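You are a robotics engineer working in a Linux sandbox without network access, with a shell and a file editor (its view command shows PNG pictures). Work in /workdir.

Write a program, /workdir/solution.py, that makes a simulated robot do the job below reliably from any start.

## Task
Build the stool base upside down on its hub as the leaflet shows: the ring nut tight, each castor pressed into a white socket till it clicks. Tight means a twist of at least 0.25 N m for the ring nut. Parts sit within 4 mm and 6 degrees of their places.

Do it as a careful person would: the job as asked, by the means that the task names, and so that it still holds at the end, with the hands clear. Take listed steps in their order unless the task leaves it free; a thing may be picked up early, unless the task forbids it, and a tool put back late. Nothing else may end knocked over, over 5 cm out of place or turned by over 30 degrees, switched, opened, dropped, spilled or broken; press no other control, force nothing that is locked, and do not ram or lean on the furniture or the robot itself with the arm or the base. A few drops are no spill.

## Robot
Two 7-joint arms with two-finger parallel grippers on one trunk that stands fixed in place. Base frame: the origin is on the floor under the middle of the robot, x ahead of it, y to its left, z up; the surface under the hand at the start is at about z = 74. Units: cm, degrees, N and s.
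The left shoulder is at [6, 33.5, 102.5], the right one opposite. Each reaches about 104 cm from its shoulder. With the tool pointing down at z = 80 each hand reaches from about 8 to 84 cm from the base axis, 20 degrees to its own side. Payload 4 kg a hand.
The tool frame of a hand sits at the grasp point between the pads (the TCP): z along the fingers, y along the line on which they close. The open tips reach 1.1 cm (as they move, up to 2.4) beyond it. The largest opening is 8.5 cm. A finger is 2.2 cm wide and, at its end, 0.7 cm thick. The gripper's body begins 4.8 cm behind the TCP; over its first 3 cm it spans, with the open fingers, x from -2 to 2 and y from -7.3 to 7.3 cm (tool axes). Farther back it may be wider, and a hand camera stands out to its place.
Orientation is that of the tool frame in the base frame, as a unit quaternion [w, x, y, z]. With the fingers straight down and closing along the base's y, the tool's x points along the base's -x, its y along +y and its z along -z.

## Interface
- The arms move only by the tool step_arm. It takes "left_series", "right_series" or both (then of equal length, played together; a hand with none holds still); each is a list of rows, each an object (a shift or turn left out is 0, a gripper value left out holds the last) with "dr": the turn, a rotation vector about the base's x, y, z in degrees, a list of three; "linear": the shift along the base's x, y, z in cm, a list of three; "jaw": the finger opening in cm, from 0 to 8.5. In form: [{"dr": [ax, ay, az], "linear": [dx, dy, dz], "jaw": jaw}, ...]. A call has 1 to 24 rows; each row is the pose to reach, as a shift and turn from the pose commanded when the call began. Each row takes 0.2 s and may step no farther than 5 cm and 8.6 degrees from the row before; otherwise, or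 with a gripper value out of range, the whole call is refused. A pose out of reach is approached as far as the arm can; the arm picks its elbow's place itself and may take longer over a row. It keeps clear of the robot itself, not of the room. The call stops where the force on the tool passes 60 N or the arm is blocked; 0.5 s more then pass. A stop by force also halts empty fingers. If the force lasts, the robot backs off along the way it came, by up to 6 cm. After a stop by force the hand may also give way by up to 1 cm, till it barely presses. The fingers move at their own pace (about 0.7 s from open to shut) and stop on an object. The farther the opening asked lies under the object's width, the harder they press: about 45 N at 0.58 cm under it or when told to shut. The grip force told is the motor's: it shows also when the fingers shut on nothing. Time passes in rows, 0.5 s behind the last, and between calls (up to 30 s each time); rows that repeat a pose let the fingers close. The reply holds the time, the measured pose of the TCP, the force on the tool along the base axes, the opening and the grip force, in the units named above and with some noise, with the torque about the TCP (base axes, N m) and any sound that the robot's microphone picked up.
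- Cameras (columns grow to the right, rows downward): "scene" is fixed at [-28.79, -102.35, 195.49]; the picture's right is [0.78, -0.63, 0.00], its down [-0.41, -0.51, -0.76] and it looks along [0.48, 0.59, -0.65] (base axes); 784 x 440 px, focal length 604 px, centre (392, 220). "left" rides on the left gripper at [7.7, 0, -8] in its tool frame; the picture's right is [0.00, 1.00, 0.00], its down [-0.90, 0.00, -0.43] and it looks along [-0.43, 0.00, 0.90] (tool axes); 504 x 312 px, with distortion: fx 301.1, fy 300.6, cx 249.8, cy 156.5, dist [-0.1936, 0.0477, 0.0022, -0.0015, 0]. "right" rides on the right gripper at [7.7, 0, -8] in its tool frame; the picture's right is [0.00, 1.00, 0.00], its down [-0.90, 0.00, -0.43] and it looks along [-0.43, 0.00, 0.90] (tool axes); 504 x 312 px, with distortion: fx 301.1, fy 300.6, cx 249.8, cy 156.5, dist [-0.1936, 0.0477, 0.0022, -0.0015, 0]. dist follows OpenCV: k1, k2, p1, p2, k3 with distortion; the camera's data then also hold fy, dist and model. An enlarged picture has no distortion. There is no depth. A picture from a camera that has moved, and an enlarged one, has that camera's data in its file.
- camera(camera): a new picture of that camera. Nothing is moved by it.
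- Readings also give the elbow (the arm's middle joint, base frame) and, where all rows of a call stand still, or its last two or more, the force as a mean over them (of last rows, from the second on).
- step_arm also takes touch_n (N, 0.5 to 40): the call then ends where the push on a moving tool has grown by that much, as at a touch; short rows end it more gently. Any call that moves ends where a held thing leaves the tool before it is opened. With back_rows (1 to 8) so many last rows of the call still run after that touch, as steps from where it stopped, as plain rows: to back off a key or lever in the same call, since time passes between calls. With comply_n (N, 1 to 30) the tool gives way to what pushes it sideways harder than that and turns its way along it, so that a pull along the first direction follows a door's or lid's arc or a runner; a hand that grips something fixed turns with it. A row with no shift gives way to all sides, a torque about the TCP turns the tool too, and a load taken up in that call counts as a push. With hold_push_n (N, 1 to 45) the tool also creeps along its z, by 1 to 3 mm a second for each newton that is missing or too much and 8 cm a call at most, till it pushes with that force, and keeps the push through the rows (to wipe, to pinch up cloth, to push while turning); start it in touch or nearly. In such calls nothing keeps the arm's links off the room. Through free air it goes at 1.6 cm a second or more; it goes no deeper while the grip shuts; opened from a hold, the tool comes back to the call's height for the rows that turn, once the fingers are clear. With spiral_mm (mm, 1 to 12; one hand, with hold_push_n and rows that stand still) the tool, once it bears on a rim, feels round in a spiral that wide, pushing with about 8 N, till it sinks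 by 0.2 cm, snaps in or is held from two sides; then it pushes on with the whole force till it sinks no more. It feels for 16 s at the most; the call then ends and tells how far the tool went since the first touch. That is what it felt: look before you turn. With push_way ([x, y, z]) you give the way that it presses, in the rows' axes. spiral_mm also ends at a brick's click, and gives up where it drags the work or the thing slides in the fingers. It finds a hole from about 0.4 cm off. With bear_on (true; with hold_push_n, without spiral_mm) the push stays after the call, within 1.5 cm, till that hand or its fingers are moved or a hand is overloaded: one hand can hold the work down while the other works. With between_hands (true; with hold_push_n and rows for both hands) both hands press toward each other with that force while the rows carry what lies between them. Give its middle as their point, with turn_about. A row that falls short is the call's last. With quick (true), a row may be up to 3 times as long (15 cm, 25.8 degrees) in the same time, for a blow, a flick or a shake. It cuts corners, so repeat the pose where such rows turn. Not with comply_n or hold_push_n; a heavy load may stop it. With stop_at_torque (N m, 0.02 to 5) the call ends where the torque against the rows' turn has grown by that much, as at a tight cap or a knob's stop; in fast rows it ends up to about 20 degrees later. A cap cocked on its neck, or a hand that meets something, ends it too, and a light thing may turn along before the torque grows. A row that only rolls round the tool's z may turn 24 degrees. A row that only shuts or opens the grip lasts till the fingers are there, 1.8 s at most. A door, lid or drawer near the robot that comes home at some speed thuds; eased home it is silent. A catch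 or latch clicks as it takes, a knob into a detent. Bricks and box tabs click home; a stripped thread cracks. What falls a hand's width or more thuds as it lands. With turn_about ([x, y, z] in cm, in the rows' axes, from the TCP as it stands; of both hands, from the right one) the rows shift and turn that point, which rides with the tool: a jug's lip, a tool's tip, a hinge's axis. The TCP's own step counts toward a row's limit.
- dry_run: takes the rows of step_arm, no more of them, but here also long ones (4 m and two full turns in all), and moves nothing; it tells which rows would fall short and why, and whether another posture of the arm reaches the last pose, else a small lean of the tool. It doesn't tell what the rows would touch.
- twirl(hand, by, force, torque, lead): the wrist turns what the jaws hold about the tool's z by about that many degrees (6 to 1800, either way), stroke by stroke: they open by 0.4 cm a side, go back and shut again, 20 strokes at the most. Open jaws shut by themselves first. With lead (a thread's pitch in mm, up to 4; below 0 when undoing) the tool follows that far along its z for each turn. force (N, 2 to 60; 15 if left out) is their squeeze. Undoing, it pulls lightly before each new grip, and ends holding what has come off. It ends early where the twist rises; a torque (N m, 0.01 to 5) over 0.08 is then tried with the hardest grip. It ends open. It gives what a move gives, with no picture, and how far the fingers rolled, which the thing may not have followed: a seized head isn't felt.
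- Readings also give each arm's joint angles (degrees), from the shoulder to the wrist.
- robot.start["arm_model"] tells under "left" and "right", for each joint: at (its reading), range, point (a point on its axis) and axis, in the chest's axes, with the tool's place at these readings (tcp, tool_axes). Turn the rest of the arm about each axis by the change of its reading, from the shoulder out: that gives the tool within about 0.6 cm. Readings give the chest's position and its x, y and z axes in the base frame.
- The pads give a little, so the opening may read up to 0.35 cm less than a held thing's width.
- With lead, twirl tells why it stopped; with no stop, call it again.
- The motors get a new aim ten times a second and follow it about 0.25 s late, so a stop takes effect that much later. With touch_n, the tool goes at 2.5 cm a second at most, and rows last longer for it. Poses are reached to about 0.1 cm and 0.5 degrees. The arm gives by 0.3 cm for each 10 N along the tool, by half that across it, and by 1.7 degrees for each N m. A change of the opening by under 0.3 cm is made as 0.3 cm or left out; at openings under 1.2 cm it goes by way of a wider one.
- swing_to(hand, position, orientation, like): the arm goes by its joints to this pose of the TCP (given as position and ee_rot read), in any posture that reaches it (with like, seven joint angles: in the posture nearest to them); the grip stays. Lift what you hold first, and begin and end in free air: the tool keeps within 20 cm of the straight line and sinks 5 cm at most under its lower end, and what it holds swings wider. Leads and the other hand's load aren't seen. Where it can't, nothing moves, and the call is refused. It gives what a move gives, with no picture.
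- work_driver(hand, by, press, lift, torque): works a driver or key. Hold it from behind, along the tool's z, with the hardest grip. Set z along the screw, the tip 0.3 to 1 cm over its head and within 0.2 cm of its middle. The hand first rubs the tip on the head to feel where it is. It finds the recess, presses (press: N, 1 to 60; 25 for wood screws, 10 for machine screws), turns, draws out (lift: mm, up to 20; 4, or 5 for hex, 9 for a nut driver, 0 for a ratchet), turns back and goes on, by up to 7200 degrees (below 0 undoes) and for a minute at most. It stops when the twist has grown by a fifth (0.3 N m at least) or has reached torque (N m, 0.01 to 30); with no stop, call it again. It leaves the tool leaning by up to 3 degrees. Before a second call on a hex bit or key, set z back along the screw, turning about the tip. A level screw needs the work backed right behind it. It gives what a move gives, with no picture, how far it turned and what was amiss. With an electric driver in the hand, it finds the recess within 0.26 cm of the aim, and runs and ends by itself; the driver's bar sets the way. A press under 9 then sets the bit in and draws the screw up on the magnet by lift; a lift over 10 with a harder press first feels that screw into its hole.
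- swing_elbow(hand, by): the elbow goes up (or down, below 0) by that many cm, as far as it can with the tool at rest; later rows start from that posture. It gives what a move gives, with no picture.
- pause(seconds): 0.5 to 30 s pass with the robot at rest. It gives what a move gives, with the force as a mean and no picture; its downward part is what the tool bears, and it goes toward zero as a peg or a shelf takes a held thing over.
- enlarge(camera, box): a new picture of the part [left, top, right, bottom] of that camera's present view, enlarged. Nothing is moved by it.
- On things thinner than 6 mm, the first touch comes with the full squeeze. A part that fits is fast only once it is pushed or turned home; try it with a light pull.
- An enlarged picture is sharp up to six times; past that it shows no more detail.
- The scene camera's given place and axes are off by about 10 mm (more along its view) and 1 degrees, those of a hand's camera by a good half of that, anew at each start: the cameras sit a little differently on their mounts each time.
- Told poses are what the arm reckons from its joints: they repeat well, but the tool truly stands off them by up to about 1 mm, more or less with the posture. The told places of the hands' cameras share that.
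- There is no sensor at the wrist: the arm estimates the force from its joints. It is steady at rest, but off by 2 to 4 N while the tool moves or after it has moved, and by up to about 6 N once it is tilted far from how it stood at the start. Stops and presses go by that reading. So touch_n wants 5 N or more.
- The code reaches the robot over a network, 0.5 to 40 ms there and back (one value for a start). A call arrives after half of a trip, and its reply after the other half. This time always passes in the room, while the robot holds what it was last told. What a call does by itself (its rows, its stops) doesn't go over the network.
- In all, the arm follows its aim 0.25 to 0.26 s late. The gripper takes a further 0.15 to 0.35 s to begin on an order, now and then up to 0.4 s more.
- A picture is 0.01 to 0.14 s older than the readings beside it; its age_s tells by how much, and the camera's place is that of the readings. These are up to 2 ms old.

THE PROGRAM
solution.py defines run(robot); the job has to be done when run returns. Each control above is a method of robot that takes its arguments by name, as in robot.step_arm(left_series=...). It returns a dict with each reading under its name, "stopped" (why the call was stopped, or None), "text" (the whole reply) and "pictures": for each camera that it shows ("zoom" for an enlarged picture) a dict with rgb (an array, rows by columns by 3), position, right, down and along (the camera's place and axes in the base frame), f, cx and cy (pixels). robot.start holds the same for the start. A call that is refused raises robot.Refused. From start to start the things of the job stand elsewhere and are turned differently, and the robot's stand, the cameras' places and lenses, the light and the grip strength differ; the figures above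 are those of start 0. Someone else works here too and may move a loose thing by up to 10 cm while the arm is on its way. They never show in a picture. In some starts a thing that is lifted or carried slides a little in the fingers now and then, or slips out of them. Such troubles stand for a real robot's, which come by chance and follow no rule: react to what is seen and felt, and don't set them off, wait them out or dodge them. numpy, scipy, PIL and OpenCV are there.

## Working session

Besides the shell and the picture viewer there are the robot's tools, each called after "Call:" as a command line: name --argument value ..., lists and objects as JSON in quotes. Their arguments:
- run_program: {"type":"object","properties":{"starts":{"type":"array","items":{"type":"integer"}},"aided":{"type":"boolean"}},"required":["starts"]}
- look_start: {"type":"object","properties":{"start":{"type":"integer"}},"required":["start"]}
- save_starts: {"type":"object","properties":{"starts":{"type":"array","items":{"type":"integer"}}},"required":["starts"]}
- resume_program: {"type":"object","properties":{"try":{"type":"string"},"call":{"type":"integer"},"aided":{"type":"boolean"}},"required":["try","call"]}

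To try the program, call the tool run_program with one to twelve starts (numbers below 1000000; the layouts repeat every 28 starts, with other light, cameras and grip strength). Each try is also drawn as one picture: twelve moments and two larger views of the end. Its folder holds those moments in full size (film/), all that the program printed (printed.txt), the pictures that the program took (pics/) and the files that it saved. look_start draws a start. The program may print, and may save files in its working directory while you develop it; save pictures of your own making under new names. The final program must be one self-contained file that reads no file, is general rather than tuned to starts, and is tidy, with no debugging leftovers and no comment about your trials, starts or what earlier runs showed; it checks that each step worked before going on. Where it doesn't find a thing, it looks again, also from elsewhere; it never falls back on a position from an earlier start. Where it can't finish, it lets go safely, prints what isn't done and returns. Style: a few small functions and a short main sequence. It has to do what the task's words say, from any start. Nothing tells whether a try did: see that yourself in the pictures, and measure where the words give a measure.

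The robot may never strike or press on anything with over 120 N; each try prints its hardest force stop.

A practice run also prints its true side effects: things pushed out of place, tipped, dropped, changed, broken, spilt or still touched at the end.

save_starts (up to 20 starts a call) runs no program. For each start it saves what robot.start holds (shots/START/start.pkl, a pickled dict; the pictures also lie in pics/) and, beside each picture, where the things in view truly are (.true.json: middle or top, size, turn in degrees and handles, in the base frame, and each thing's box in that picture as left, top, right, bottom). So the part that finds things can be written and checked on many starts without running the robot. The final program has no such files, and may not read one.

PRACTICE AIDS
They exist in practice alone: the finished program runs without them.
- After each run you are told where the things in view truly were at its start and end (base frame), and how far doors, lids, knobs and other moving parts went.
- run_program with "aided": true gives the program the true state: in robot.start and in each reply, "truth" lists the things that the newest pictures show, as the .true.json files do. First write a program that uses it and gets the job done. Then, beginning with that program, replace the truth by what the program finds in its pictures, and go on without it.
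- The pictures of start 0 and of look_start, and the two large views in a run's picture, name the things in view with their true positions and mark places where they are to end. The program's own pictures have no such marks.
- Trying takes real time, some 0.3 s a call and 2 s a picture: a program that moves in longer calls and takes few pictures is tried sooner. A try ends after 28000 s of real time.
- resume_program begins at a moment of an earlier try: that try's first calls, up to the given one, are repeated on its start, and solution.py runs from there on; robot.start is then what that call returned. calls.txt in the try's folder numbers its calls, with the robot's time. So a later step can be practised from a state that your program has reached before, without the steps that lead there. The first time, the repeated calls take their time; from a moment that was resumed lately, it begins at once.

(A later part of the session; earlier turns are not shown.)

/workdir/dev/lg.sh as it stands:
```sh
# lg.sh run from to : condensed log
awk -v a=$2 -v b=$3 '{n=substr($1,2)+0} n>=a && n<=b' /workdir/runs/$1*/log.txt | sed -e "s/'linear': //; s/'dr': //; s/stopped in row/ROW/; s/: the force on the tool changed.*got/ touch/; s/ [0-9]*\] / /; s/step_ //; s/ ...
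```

```bash
cd /workdir; cd dev; bash lg.sh 037_start68 812 1075 230 | grep -v "track aligned\|spot \(plate\|ring\|leg\)"
```

```text
[815 1125s track register socket [813, 815] sup 0.85 moved [-0.01 0. -0. ] [-0. 0. -0.]
[815 1125s track in_fingers castor [813, 815] sup 0.65 moved [-0. -0. 0.] [ 0.4 -1.9 -0.2]
[815 1125s stem [0. 0. 0.]
[816 1128s r 1 {[0.03, 0.02, -0.0], [-0.51, 1.66, 0.01]} -> [83.9 6.83 88.01] g 4.2 F [ 1.5 2.1 -1.4] q 
[816 1128s lined up castor [-0. 0. 0.41] r[ -0. 0. 179.6]
[817 1131s r 12 {[0.02, 0.04, -2.89], [0.23, 0.24, 0.1]} {'touch_n': 10} -> [83.93 6.96 85.42] g 4.2 F [0.2 2.8 1.9] q 
[817 1131s lower castor r 0.06 [0.2 2.8 1.9]
[818 1134s r 24 {[-0.96, -0.49, -7.2]} {'touch_n': 25} -> [83.86 6.97 85.24] g 4.2 F [0.5 2.5 2.7] q heard: snap | ROW 12 (right hand): the force on the tool changed by as much as was asked; the commanded pose now lies on the row'
[818 1134s press 1
[819 1135s r 1 {'jaw': 5.5} -> [83.94 6.98 85.12] g 5.49 F [-0.1 1.9 -0.4] q 
[820 1136s r 4 {[0.0, 0.0, 6.5], [0.0, 0.0, 0.0]} -> [83.88 7. 91.64] g 5.49 F [ 1.1 3. -2.7] q 
[821 1138s r 1 {'jaw': 8.5} -> [83.89 6.99 91.61] g 8.51 F [ 1.5 3.3 -1.9] q 
[821 1138s FETCH castor
[822 1142s r swing 0 -> [ 80.85 -17.01 101.11] g 8.51 F [ 0. 2. -1.5] q [ 12 39 3 71 -15 29 -96] 
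[823 1146s r swing 0 -> [ 76.63 -38.95 93. ] g 8.51 F [ 0.1 3.7 -1.1] q [ -16 40 0 92 -80 27 -122] 
[824 1148s r 3 {[0.02, 0.02, -8.56], [0.05, 0.03, -0.03]} -> [ 76.67 -38.95 84.45] g 8.51 F [2.1 4.4 0.6] q 
[831 1150s track inspect castor [829] sup 0.78 moved [ 0.04 -0.24 -0.07] [-0.2 -1. -0.7]
[831 1150s fit with_stem castor [829, 831] sup 0.78 moved [ 0. -0. -0.] [-0.2 -0.8 -0.4]
[831 1150s stem [0. 2. 1.]
[832 1152s r 1 {'jaw': 5.6} -> [ 76.66 -38.93 84.45] g 5.63 F [2.1 4.2 0.4] q 
[833 1153s r 1 {[0.05, -0.26, -3.07], [0.35, 0.76, 0.35]} -> [ 76.77 -39.11 81.34] g 5.63 F [1.2 2.7 2.1] q 
[834 1155s r 7 {[-0.06, -0.08, -3.46], [-0.17, -0.12, 0.19]} {'touch_n': 12} -> [ 76.71 -39.42 78.25] g 5.63 F [-3.3 0.5 4.6] q 
[834 1155s TROUBLE fit_castor: the fingers met something over the castor
[837 1162s r 14 {[0.0, 0.0, 6.5], [0.0, 0.0, 0.0]} {'touch_n': 20} -> [ 76.66 -39.25 84.48] g 5.63 F [ 1. 1. -1.7] q 
[838 1163s r 3 {[0.0, 0.0, 8.52], [0.0, 0.0, 0.0]} -> [ 76.62 -39.29 92.89] g 5.63 F [ 1.5 2. -1.6] q 
[839 1167s r swing 0 -> [ 67.4 -44.78 100.35] g 5.63 F [ 1.1 4. -0.5] q [ -11 44 3 48 -6 84 -136] 
[840 1168s r 1 {'jaw': 8.5} -> [ 67.4 -44.79 100.36] g 8.51 F [ 1.1 4. -0.5] q 
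[846 1183s r swing 0 -> [ 71.34 -30.17 100.36] g 8.51 F [1.6 4.2 0.3] q [ 3 52 -3 34 6 93 115] 
[852 1190s r swing 0 -> [ 75.65 -39.41 102.52] g 8.51 F [ 1.2 2.8 -0.9] q [-6 42 1 53 -3 65 7] 
[857 1191s track inspect castor [845, 851, 857] sup 0.17 moved [-0.11 -0.2 -0.01] [-0.4 0.6 4.1]
[857 1191s spot castor 8s [(array([ 61.15, -40.51, 76.03]), 154), (array([ 61.79, -26.52, 76.91]), 98), (array([ 49.59, -40.64, 75.97]), 99), (array([ 79.04, -40.19, 76.23]), 92)]
[857 1191s spot socket 0s []
[857 1191s FETCH castor
[858 1206s r swing 0 -> [ 78.85 -39.89 93.01] g 8.51 F [ 2.1 0.9 -0.9] q [ 5 51 -1 58 34 57 116] 
[859 1207s r 3 {[-0.04, -0.02, -9.73], [-0.06, 0.02, 0.04]} -> [ 78.78 -39.96 83.31] g 8.51 F [2.4 3.1 1.8] q 
[866 1210s track inspect castor [864] sup 0.59 moved [ 0.21 -0.01 -0.18] [ 3.6 -0. -0.9]
[866 1210s stem [0. 0. 0.]
[867 1212s r 1 {'jaw': 5.3} -> [ 78.77 -39.98 83.3 ] g 5.32 F [2.4 3. 1.7] q 
[868 1213s r 1 {[0.26, 0.03, -3.19], [3.54, 0.01, -0.77]} -> [ 78.98 -39.88 80.08] g 5.32 F [ 3.1 1.7 -0.3] q 
[869 1215s r 7 {[0.05, -0.07, -3.47], [0.28, 0.22, -0.28]} {'touch_n': 12} -> [ 79.3 -39.82 77.24] g 5.4 F [0.4 3.8 5.9] q 
[869 1215s TROUBLE fit_castor: the fingers met something over the castor
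[872 1221s r 14 {[0.0, 0.0, 6.5], [0.0, 0.0, 0.0]} {'touch_n': 20} -> [ 79.05 -39.97 83.14] g 5.32 F [ 0.4 2.4 -2. ] q 
[873 1222s r 3 {[0.0, 0.0, 9.86], [0.0, 0.0, 0.0]} -> [ 79.02 -39.97 92.97] g 5.32 F [ 0. 5.1 -0.2] q 
[874 1236s r swing 0 -> [ 70.04 -45.17 100.4 ] g 5.32 F [ 2. 3.1 -0.5] q [ -11 49 3 38 -5 89 -137] 
[875 1237s r 1 {'jaw': 8.5} -> [ 70.04 -45.18 100.4 ] g 8.51 F [ 2. 3. -0.3] q 
[881 1252s r swing 0 -> [ 71.88 -31.61 100.42] g 8.51 F [ 0.2 2.5 -0.4] q [ 2 52 -4 33 6 92 126] 
[882 1253s r 1 {[0.53, -0.0, -0.06], [-0.15, 0.13, 0.2]} -> [ 72.35 -31.68 100.27] g 8.51 F [0.9 1.7 0.9] q 
[888 1261s r swing 0 -> [ 78.19 -39.8 102.45] g 8.51 F [0.3 2.9 1.3] q [-6 46 2 44 -4 69 8] 
[893 1262s track inspect castor [880, 887, 893] sup 0.48 moved [ 0.01 0.01 -0.02] [-0.2 -1.7 -0.8]
[893 1262s stem [0. 0. 0.]
[893 1262s spot castor 0s [(array([ 61.15, -40.51, 76.03]), 154), (array([ 61.79, -26.52, 76.91]), 98), (array([ 49.59, -40.64, 75.97]), 99), (array([ 79.26, -40.18, 76.03]), 91)]
[893 1262s spot socket 0s []
[893 1262s FETCH castor
[894 1271s r swing 0 -> [ 78.98 -39.97 93.02] g 8.51 F [ 0. 3.4 -0.1] q [ 4 50 -1 58 31 55 116] 
[895 1273s r 3 {[0.04, 0.04, -9.94], [-0.23, -0.02, -0.05]} -> [ 79.09 -39.9 83.1 ] g 8.51 F [2.9 2.3 0.6] q 
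[902 1275s track inspect castor [900] sup 0.61 moved [ 0.02 -0.01 0.02] [ 1. 0.4 -0.4]
[902 1275s stem [0. 0. 0.]
[903 1278s r 1 {'jaw': 5.3} -> [ 79.08 -39.92 83.09] g 5.32 F [3. 2.1 0.5] q 
[904 1279s r 1 {[-0.03, -0.03, -2.98], [1.08, 0.64, -0.41]} -> [ 79.02 -39.9 80.09] g 5.32 F [ 1.6 1. -1. ] q 
[905 1281s r 7 {[0.03, -0.05, -3.48], [0.19, 0.05, 0.09]} {'touch_n': 12} -> [ 79.23 -39.86 77.19] g 5.35 F [-0.5 2.8 4.4] q 
[905 1281s TROUBLE fit_castor: the fingers met something over the castor
[908 1287s r 14 {[0.0, 0.0, 6.5], [0.0, 0.0, 0.0]} {'touch_n': 20} -> [ 79.02 -39.99 83.12] g 5.32 F [ 1.3 4.2 -0.8] q 
[909 1288s r 3 {[0.0, 0.0, 9.88], [0.0, 0.0, 0.0]} -> [ 79.04 -40.05 92.98] g 5.32 F [1.6 1.3 0.4] q 
[910 1302s r swing 0 -> [ 69.96 -45.19 100.43] g 5.32 F [0.6 2.9 1.3] q [ -11 49 4 38 -6 89 -136] 
[911 1303s r 1 {'jaw': 8.5} -> [ 69.98 -45.2 100.37] g 8.51 F [0.3 2.4 1. ] q 
[917 1318s r swing 0 -> [ 71.92 -31.7 100.37] g 8.51 F [ 1.9 4. -0.7] q [ 2 52 -3 33 6 93 127] 
[923 1326s r swing 0 -> [ 78.19 -39.91 102.53] g 8.51 F [1.1 4.4 0.2] q [-6 46 2 44 -4 70 8] 
[928 1327s track inspect castor [916, 922, 928] sup 0.57 moved [ 0.07 -0.04 -0.2 ] [-1.1 -0.9 -0.1]
[928 1327s stem [0. 0. 0.]
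[928 1327s spot castor 0s [(array([ 61.15, -40.51, 76.03]), 154), (array([ 61.79, -26.52, 76.91]), 98), (array([ 49.59, -40.64, 75.97]), 99), (array([ 79.35, -40.23, 75.85]), 92)]
[928 1327s spot socket 0s []
[928 1327s FETCH castor
[929 1335s r swing 0 -> [ 78.99 -39.86 93.01] g 8.51 F [ 2.6 1.9 -0.7] q [10 48 1 73 58 45 87] 
[930 1336s r 3 {[0.03, -0.02, -10.22], [-0.03, 0.01, 0.02]} -> [ 79.08 -39.92 82.79] g 8.51 F [ 1.5 1.9 -1.4] q 
[937 1338s track inspect castor [935] sup 0.56 moved [ 0.25 -0.16 0.01] [ 3.1 0.7 -0.4]
[937 1338s stem [0. 0. 0.]
[938 1342s r 1 {'jaw': 5.3} -> [ 79.05 -39.89 82.77] g 5.32 F [ 1.9 2.2 -2. ] q 
[939 1342s r 1 {[0.23, -0.17, -2.95], [2.99, 0.7, -0.3]} -> [ 79.24 -40.08 79.79] g 5.32 F [1.4 0.9 1.6] q 
[940 1344s r 7 {[0.04, 0.02, -3.47], [0.17, 0.0, -0.41]} {'touch_n': 12} -> [ 79.36 -40.13 76.59] g 5.32 F [0.8 1.3 1.4] q 
[941 1346s r 1 {'jaw': 0.0} -> [ 79.34 -40.1 76.45] g 3.95 F [-0.9 1.6 1.1] q 
[942 1347s r 3 {[-0.06, 0.04, 1.87], [0.05, -0.04, 0.51]} -> [ 79.23 -39.94 78.21] g 3.95 F [ 1.6 1.6 -2.4] q 
[943 1349s r 5 {[0.05, -0.12, 4.61], [-0.02, -0.1, -0.04]} -> [ 79.32 -40.2 82.88] g 3.95 F [ 1.6 1.6 -0.3] q 
[944 1350s r 3 {[0.0, 0.0, 10.12], [0.0, 0.0, 0.0]} -> [ 79.31 -40.16 92.97] g 3.95 F [-0.4 1.8 -2.6] q 
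[944 1350s REFUSED [ 7. 48. -2. 72. 56. 45. 90.] [ 46. 62. 0. 41. 22. 35. -31.] True
[945 1354s r swing 0 -> [83.02 -7.49 91.68] g 3.92 F [-0.1 1.8 -1.3] q [26 55 -1 56 38 40 30] 
[946 1358s r swing 0 -> [72.81 25.89 93.03] g 3.92 F [ 1.4 1.6 -2.2] q [ 46 62 2 41 19 34 -29] 
[947 1360s r 1 {[0.01, -0.03, -2.97], [-0.08, -0.19, -0.26]} -> [72.8 25.82 89.81] g 3.92 F [-1.6 1.5 -2.5] q 
[957 1362s track register socket [952, 957] sup 0.82 moved [-0.11 -0.03 -0. ] [ 0. 0. -0.]
[957 1362s track in_fingers castor [952, 957] sup 0.67 moved [-0.14 -0.11 0.79] [ 0.7 -4.1 -0.4]
[957 1362s stem [0. 0. 0.]
[958 1366s r 1 {[-0.01, 0.19, -3.0], [-0.64, 4.38, 0.01]} -> [72.82 26.07 87.06] g 3.92 F [-0.7 1.9 -1.2] q 
[959 1367s r 1 {[0.02, -0.14, -0.28], [-0.41, 0.25, 0.05]} -> [72.83 25.93 86.87] g 3.92 F [-1.1 2.7 -1.6] q 
[969 1369s track register socket [964, 969] sup 0.74 moved [-0. 0. 0.01] [-0. -0. 0.]
[969 1369s track in_fingers castor [964, 969] sup 0.76 moved [ 0.04 -0.01 -0.01] [ 0.5 0.1 -0. ]
[969 1369s stem [0. 0. 0.]
[969 1369s lined up castor [ 0. -0. 0.41] r[ 0. 0. 119.3]
[970 1375s r 12 {[-0.06, 0.06, -2.93], [0.07, -0.27, -0.0]} {'touch_n': 10} -> [72.81 25.9 86.07] g 3.92 F [-1.6 1.8 -1.1] q ROW 9 (right hand): the force on the tool changed by as much as was asked; the commanded pose now lies on
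[971 1377s r 6 {[0.0, 0.0, 2.7], [0.0, 0.0, 0.0]} {'touch_n': 20} -> [72.84 25.82 88.67] g 3.92 F [ 0.2 1.9 -1. ] q 
[972 1378s r 2 {[-0.12, -0.12, 4.33], [0.0, 0.0, 0.0]} -> [72.64 25.73 93.02] g 3.92 F [-0.2 3. -2.6] q 
[973 1380s r swing 0 -> [72.53 25.68 92.97] g 3.92 F [ 0.1 3.4 -1.9] q [40 63 0 38 -4 38 4] 
[974 1382s r 2 {[0.01, -0.03, -3.67], [-0.07, 0.05, 0.16]} -> [72.6 25.64 89.41] g 3.92 F [ 1.1 1.3 -1.4] q 
[984 1384s track register socket [979, 984] sup 0.86 moved [-0.07 0.05 0.04] [ 0. -0. 0.]
[984 1384s track in_fingers castor [979, 984] sup 0.64 moved [-0.19 -0.27 0.03] [ 0.2 0.8 -1.4]
[984 1384s track in_fingers castor [979, 984] sup 0.18 moved [0.31 0.2 0.71] [ 0.7 -0.2 0.2]
[984 1384s track in_fingers castor [979, 984] sup 0.41 moved [-0.92 -1.01 0.08] [ 7.3 -7.9 -0.2]
[984 1384s track in_fingers castor [979, 984] sup 0.64 moved [-0.49 -0.47 -0.07] [ 7.4 -7.1 -2.1]
[984 1384s track in_fingers castor [979, 984] sup 0.66 moved [-0.27 -0.18 0.1 ] [-1.1 0.3 -1.9]
[984 1384s track in_fingers castor [979, 984] sup 0.64 moved [ 0.03 -0.02 0.23] [-7.3 7.3 0.5]
[984 1384s track in_fingers castor [979, 984] sup 0.27 moved [-0.19 -0.1 -0.39] [-1.3 0.8 0.6]
[984 1384s track in_fingers castor [979, 984] sup 0.26 moved [-0.32 -0.32 -0.27] [ 0.4 -0.5 -0.1]
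[984 1384s stem [0. 0. 0.]
[985 1389s r 1 {[0.18, 0.29, -2.65], [1.19, -0.18, 0.01]} -> [72.82 25.92 86.9 ] g 3.92 F [-1.5 4.3 -0.5] q 
[986 1390s r 1 {[-0.04, 0.01, -0.16], [0.24, -0.39, -0.36]} -> [72.7 25.98 86.53] g 3.92 F [0.7 3.2 0.1] q 
[987 1390s r 1 {[0.08, -0.05, 0.21], [-0.26, 0.14, 0.06]} -> [72.74 25.86 86.79] g 3.92 F [-0.1 3.1 -0.4] q 
[997 1393s track register socket [992, 997] sup 0.73 moved [ 0.01 -0. 0. ] [ 0. -0. 0.]
[997 1393s track in_fingers castor [992, 997] sup 0.76 moved [ 0.11 -0.07 -0.1 ] [-0.6 -0.5 0.3]
[997 1393s stem [0. 0. 0.]
[998 1396s r 1 {[-0.1, 0.15, 0.07], [0.73, 0.69, 0.01]} -> [72.74 26. 86.88] g 3.92 F [ 0. 3.5 -0.4] q 
[1008 1399s track register socket [1003, 1008] sup 0.76 moved [-0.01 0.02 -0. ] [-0. -0. -0.]
[1008 1399s track in_fingers castor [1003, 1008] sup 0.72 moved [ 0.01 -0.02 -0.01] [-0.2 0.2 -0.2]
[1008 1399s stem [0. 0. 0.]
[1008 1399s lined up castor [ 0. -0. 0.41] r[ -0. 0. 133.1]
[1009 1404s r 13 {[-0.06, 0.0, -3.01], [0.18, -0.39, -0.0]} {'touch_n': 10} -> [72.79 26.09 86.11] g 3.92 F [-0.7 1.1 -0.4] q ROW 10 (right hand): the force on the tool changed by as much as was asked; the commanded pose now lies 
[1010 1412s r 2 {} {'hold_push_n': 10, 'spiral_mm': 3, 'push_way': [0, 0, -1]} -> [72.71 26.65 86.1 ] g 3.92 F [-2.5 3.8 7.7] q the right tool went since the first touch: [-0.02, 0.57, -0.01] | 
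[1011 1414s r 10 {[-0.06, -0.62, -2.19], [-0.69, 0.25, -0.13]} {'touch_n': 10} -> [72.73 26.55 86.12] g 3.92 F [-1.6 2. 1.7] q ROW 8 (right hand): the force on the tool changed by as much as was asked; the commanded pose now lies 
[1012 1416s r 6 {[0.0, 0.0, 2.7], [0.0, 0.0, 0.0]} {'touch_n': 20} -> [72.81 26.53 88.76] g 3.92 F [-1.8 1.1 -2.3] q 
[1013 1418s r 2 {[0.0, 0.0, 4.24], [0.0, 0.0, 0.0]} -> [72.77 26.54 92.88] g 3.92 F [-0.5 2.1 -0.3] q 
[1014 1419s r swing 0 -> [72.65 26.03 92.92] g 3.92 F [-0.1 1.5 -0.4] q [39 62 -1 39 -8 36 9] 
[1015 1420s r 2 {[-0.04, -0.03, -3.56], [-0.13, 0.06, 0.19]} -> [72.58 25.97 89.4 ] g 3.92 F [-0.8 1.2 -0.7] q 
[1025 1422s track register socket [1020, 1025] sup 0.85 moved [-0.22 0.12 0. ] [0. 0. 0.]
[1025 1422s track in_fingers castor [1020, 1025] sup 0.72 moved [ 0.01 -0.02 0.02] [-0.4 0.4 0.1]
[1025 1422s stem [0. 0. 0.]
[1026 1426s r 1 {[-0.21, 0.16, -2.53], [0.33, -0.36, 0.04]} -> [72.35 26.1 86.93] g 3.92 F [-0.2 2.5 -2.2] q 
[1036 1428s track register socket [1031, 1036] sup 0.76 moved [-0.05 0.05 0.06] [ 0. -0. 0.]
[1036 1428s track in_fingers castor [1031, 1036] sup 0.74 moved [-0.01 -0.02 -0.05] [ 0.2 0.5 -0.4]
[1036 1428s stem [0. 0. 0.]
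[1037 1432s r 1 {[-0.02, 0.13, 0.07], [0.11, -0.48, 0.03]} -> [72.35 26.24 86.96] g 3.92 F [-0.7 2.7 -0.6] q 
[1037 1432s lined up castor [0. 0. 0.41] r[ -0. -0. 135.]
[1038 1434s r 12 {[-0.0, -0.03, -2.96], [0.12, 0.04, 0.13]} {'touch_n': 10} -> [72.41 26.3 86.09] g 3.92 F [-0.6 0.9 1.4] q ROW 9 (right hand): the force on the tool changed by as much as was asked; the commanded pose now lies on 
[1039 1442s r 2 {} {'hold_push_n': 10, 'spiral_mm': 3, 'push_way': [0, 0, -1]} -> [71.72 26.84 84.3 ] g 3.92 F [-0.5 2.7 1.7] q the right tool went since the first touch: [-0.7, 0.47, -1.81] | ROW 2 (right hand): it sank and bears
[1040 1443s r 4 {[0.63, -0.63, -0.3], [-0.04, 0.59, 0.32]} {'touch_n': 10} -> [71.82 26.82 84.32] g 3.92 F [-6.2 6. 3.2] q 
[1040 1443s lower castor r 0.06 [-6.2 6. 3.2]
[1041 1446s r 24 {[-0.8, -0.73, -7.2]} {'touch_n': 25} -> [71.98 27.01 84.24] g 3.92 F [-3. 3.1 2. ] q ROW 13 (right hand): the force on the tool changed by as much as was asked; the commanded pose now lies on the row's line, as f
[1042 1452s r 24 {[-0.8, -0.73, -7.2]} {'touch_n': 40} -> [72.12 27.63 83.63] g 3.92 F [-3.1 3.9 1.3] q ROW 23 (right hand): the force on the tool changed by as much as was asked; the commanded pose now lies on the row's line, as 
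[1043 1452s r 1 {[-0.11, -0.1, -1.0]} -> [72.17 27.68 83.6 ] g 3.92 F [-3.3 3.5 7.1] q 
[1044 1457s r 24 {[-0.8, -0.73, -7.2]} {'touch_n': 40} -> [72.35 28.11 82.91] g 3.92 F [-0.9 2.9 3.9] q ROW 20 (right hand): the force on the tool changed by as much as was asked; the commanded pose now lies on the row's line, as 
[1044 1457s TROUBLE fit_castor: the castor didn't click
[1047 1463s r 14 {[0.0, 0.0, 6.5], [0.0, 0.0, 0.0]} {'touch_n': 20} -> [72.43 28.11 89.42] g 3.92 F [ 0.8 3.5 -0.7] q 
[1048 1464s r 2 {[0.0, 0.0, 3.58], [0.0, 0.0, 0.0]} -> [72.35 28.12 92.9 ] g 3.92 F [ 1.1 2.3 -0.6] q 
[1048 1464s REFUSED [41. 60. -1. 53. -7. 13. 11.] [ 40. 47. 0. 56. -0. 77. 140.] True
[1049 1468s r swing 0 -> [63.36 19.33 90.08] g 3.92 F [ 0.3 3. -0.9] q [41 54 -1 55 -3 45 75] 
[1050 1472s r swing 0 -> [52.78 6.86 93. ] g 3.92 F [ 1.5 1.5 -2. ] q [ 39 47 -3 56 2 77 138] 
[1051 1473s r 4 {[-0.06, -0.04, -10.81], [0.0, -0.0, 0.11]} -> [52.69 6.83 82.24] g 3.92 F [-0.5 2.3 1. ] q 
[1058 1475s track in_fingers castor [1056, 1058] sup 0.42 moved [-0.52 -0.09 0.12] [ 0.1 -11.3 -0.2]
[1058 1475s track in_fingers castor [1056, 1058] sup 0.23 moved [ 0.87 -0.02 -0.31] [-0.4 -1.3 -0.5]
[1058 1475s track in_fingers castor [1056, 1058] sup 0.58 moved [ 0.18 -0.08 0.74] [-0.1 6.4 -0. ]
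[1058 1475s track in_fingers castor [1056, 1058] sup 0.57 moved [-0.2 -0.07 0.56] [ 0.2 -6.3 0.2]
[1058 1475s track in_fingers castor [1056, 1058] sup 0.41 moved [-0.49 -0.1 0.07] [ 0.7 -11.2 1.2]
[1058 1475s track in_fingers castor [1056, 1058] sup 0.25 moved [-0.21 0.09 0.56] [ 0.3 -5. -0.3]
[1058 1475s track in_fingers castor [1056, 1058] sup 0.23 moved [-1.05 -0.12 -0. ] [-0.7 1.3 1.4]
[1058 1475s track in_fingers castor [1056, 1058] sup 0.24 moved [-1.64 -0.09 0.34] [-0.2 0.9 -0. ]
[1058 1475s stem [0. 0. 0.]
[1058 1475s TROUBLE fit_castor: there is no place for the castor
[1061 1501s r 14 {[0.0, 0.0, 6.5], [0.0, 0.0, 0.0]} {'touch_n': 20} -> [52.67 6.76 88.63] g 3.92 F [ 0.8 0.9 -2.7] q 
[1061 1501s TROUBLE fit_castor: there is no place for the castor
[1064 1523s r 14 {[0.0, 0.0, 6.5], [0.0, 0.0, 0.0]} {'touch_n': 20} -> [52.69 6.76 95.18] g 3.92 F [ 1. 2.2 -2.2] q 
[1064 1523s TROUBLE fit_castor: there is no place for the castor
[1066 1542s TROUBLE fit_castor: there is no place for the castor
[1068 1560s TROUBLE fit_castor: there is no place for the castor
[1070 1578s TROUBLE fit_castor: there is no place for the castor
[1070 1578s TROUBLE Gave up, as fit_castor failed time and again. Not fitted: 4 x castor.
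[1072 1597s REFUSED [ 39. 46. -4. 54. 3. 80. 138.] [-13. 21. -0. 78. -31. 79. -89.] True
[1073 1620s r swing 0 -> [ 57.15 -12.26 102.2 ] g 3.92 F [ 0.2 4.2 -0.9] q [ 13 34 -1 66 -14 80 25] 
[1074 1626s r swing 0 -> [ 55.71 -28.74 109.83] g 3.92 F [ 0.3 3.8 -4. ] q [-13 21 1 79 -31 80 -89] 
[1074 1626s cpu (332.735093, 1.498675, 337524)
```

View /workdir/runs/037_start68/film.png

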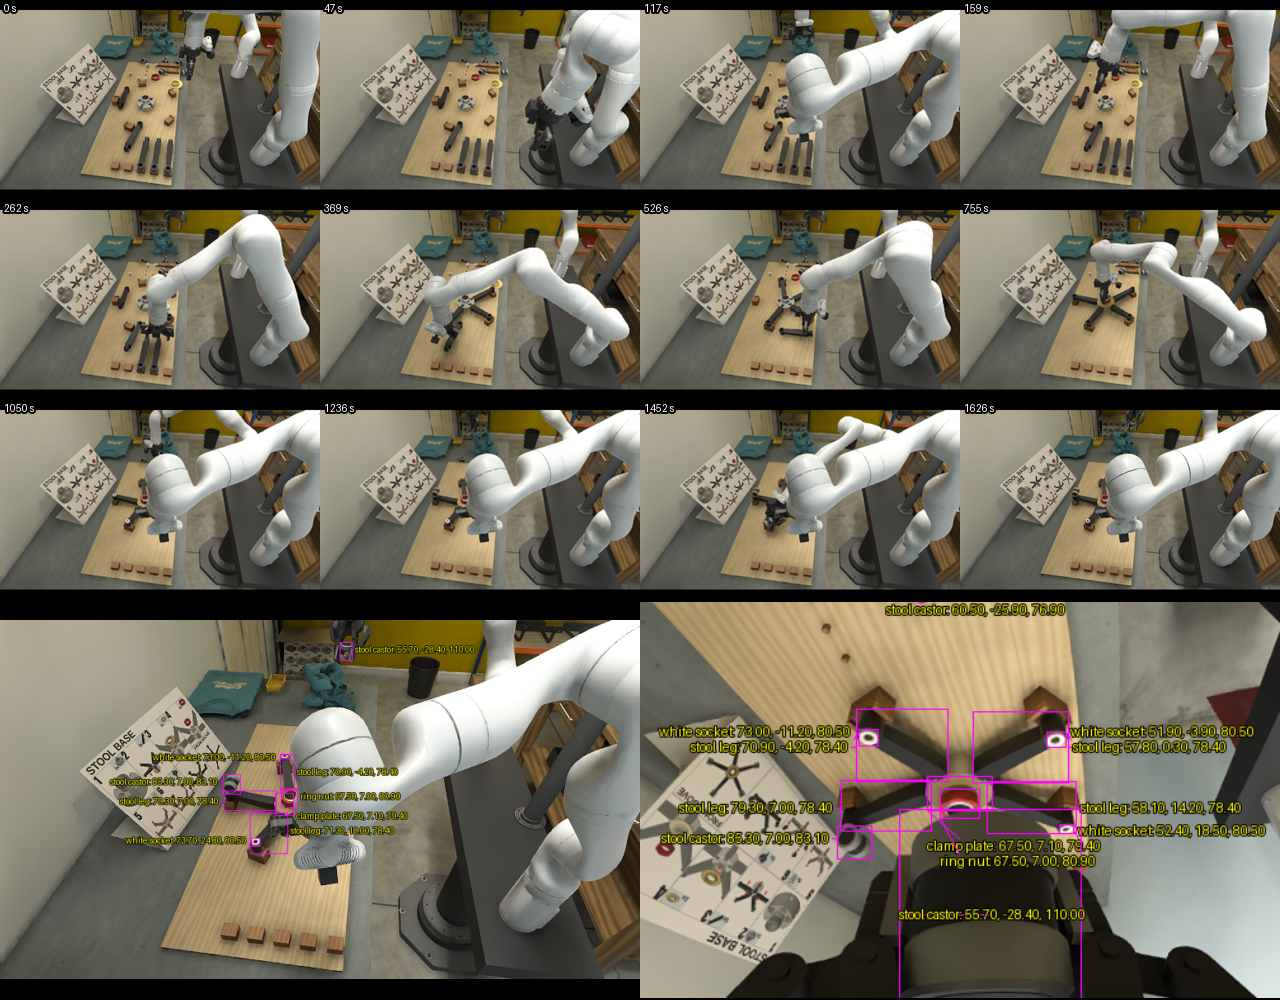

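```bash
cd /workdir/dev && python3 vw.py 037_start68 ../v/a.png 829 845r 851r 857r 864 935 2>&1 | tail -3; python3 vw.py 037_start68 ../v/b.png 952 957 964 969 1056 1058 2>&1 | tail -3
```

```text
(no output)
```

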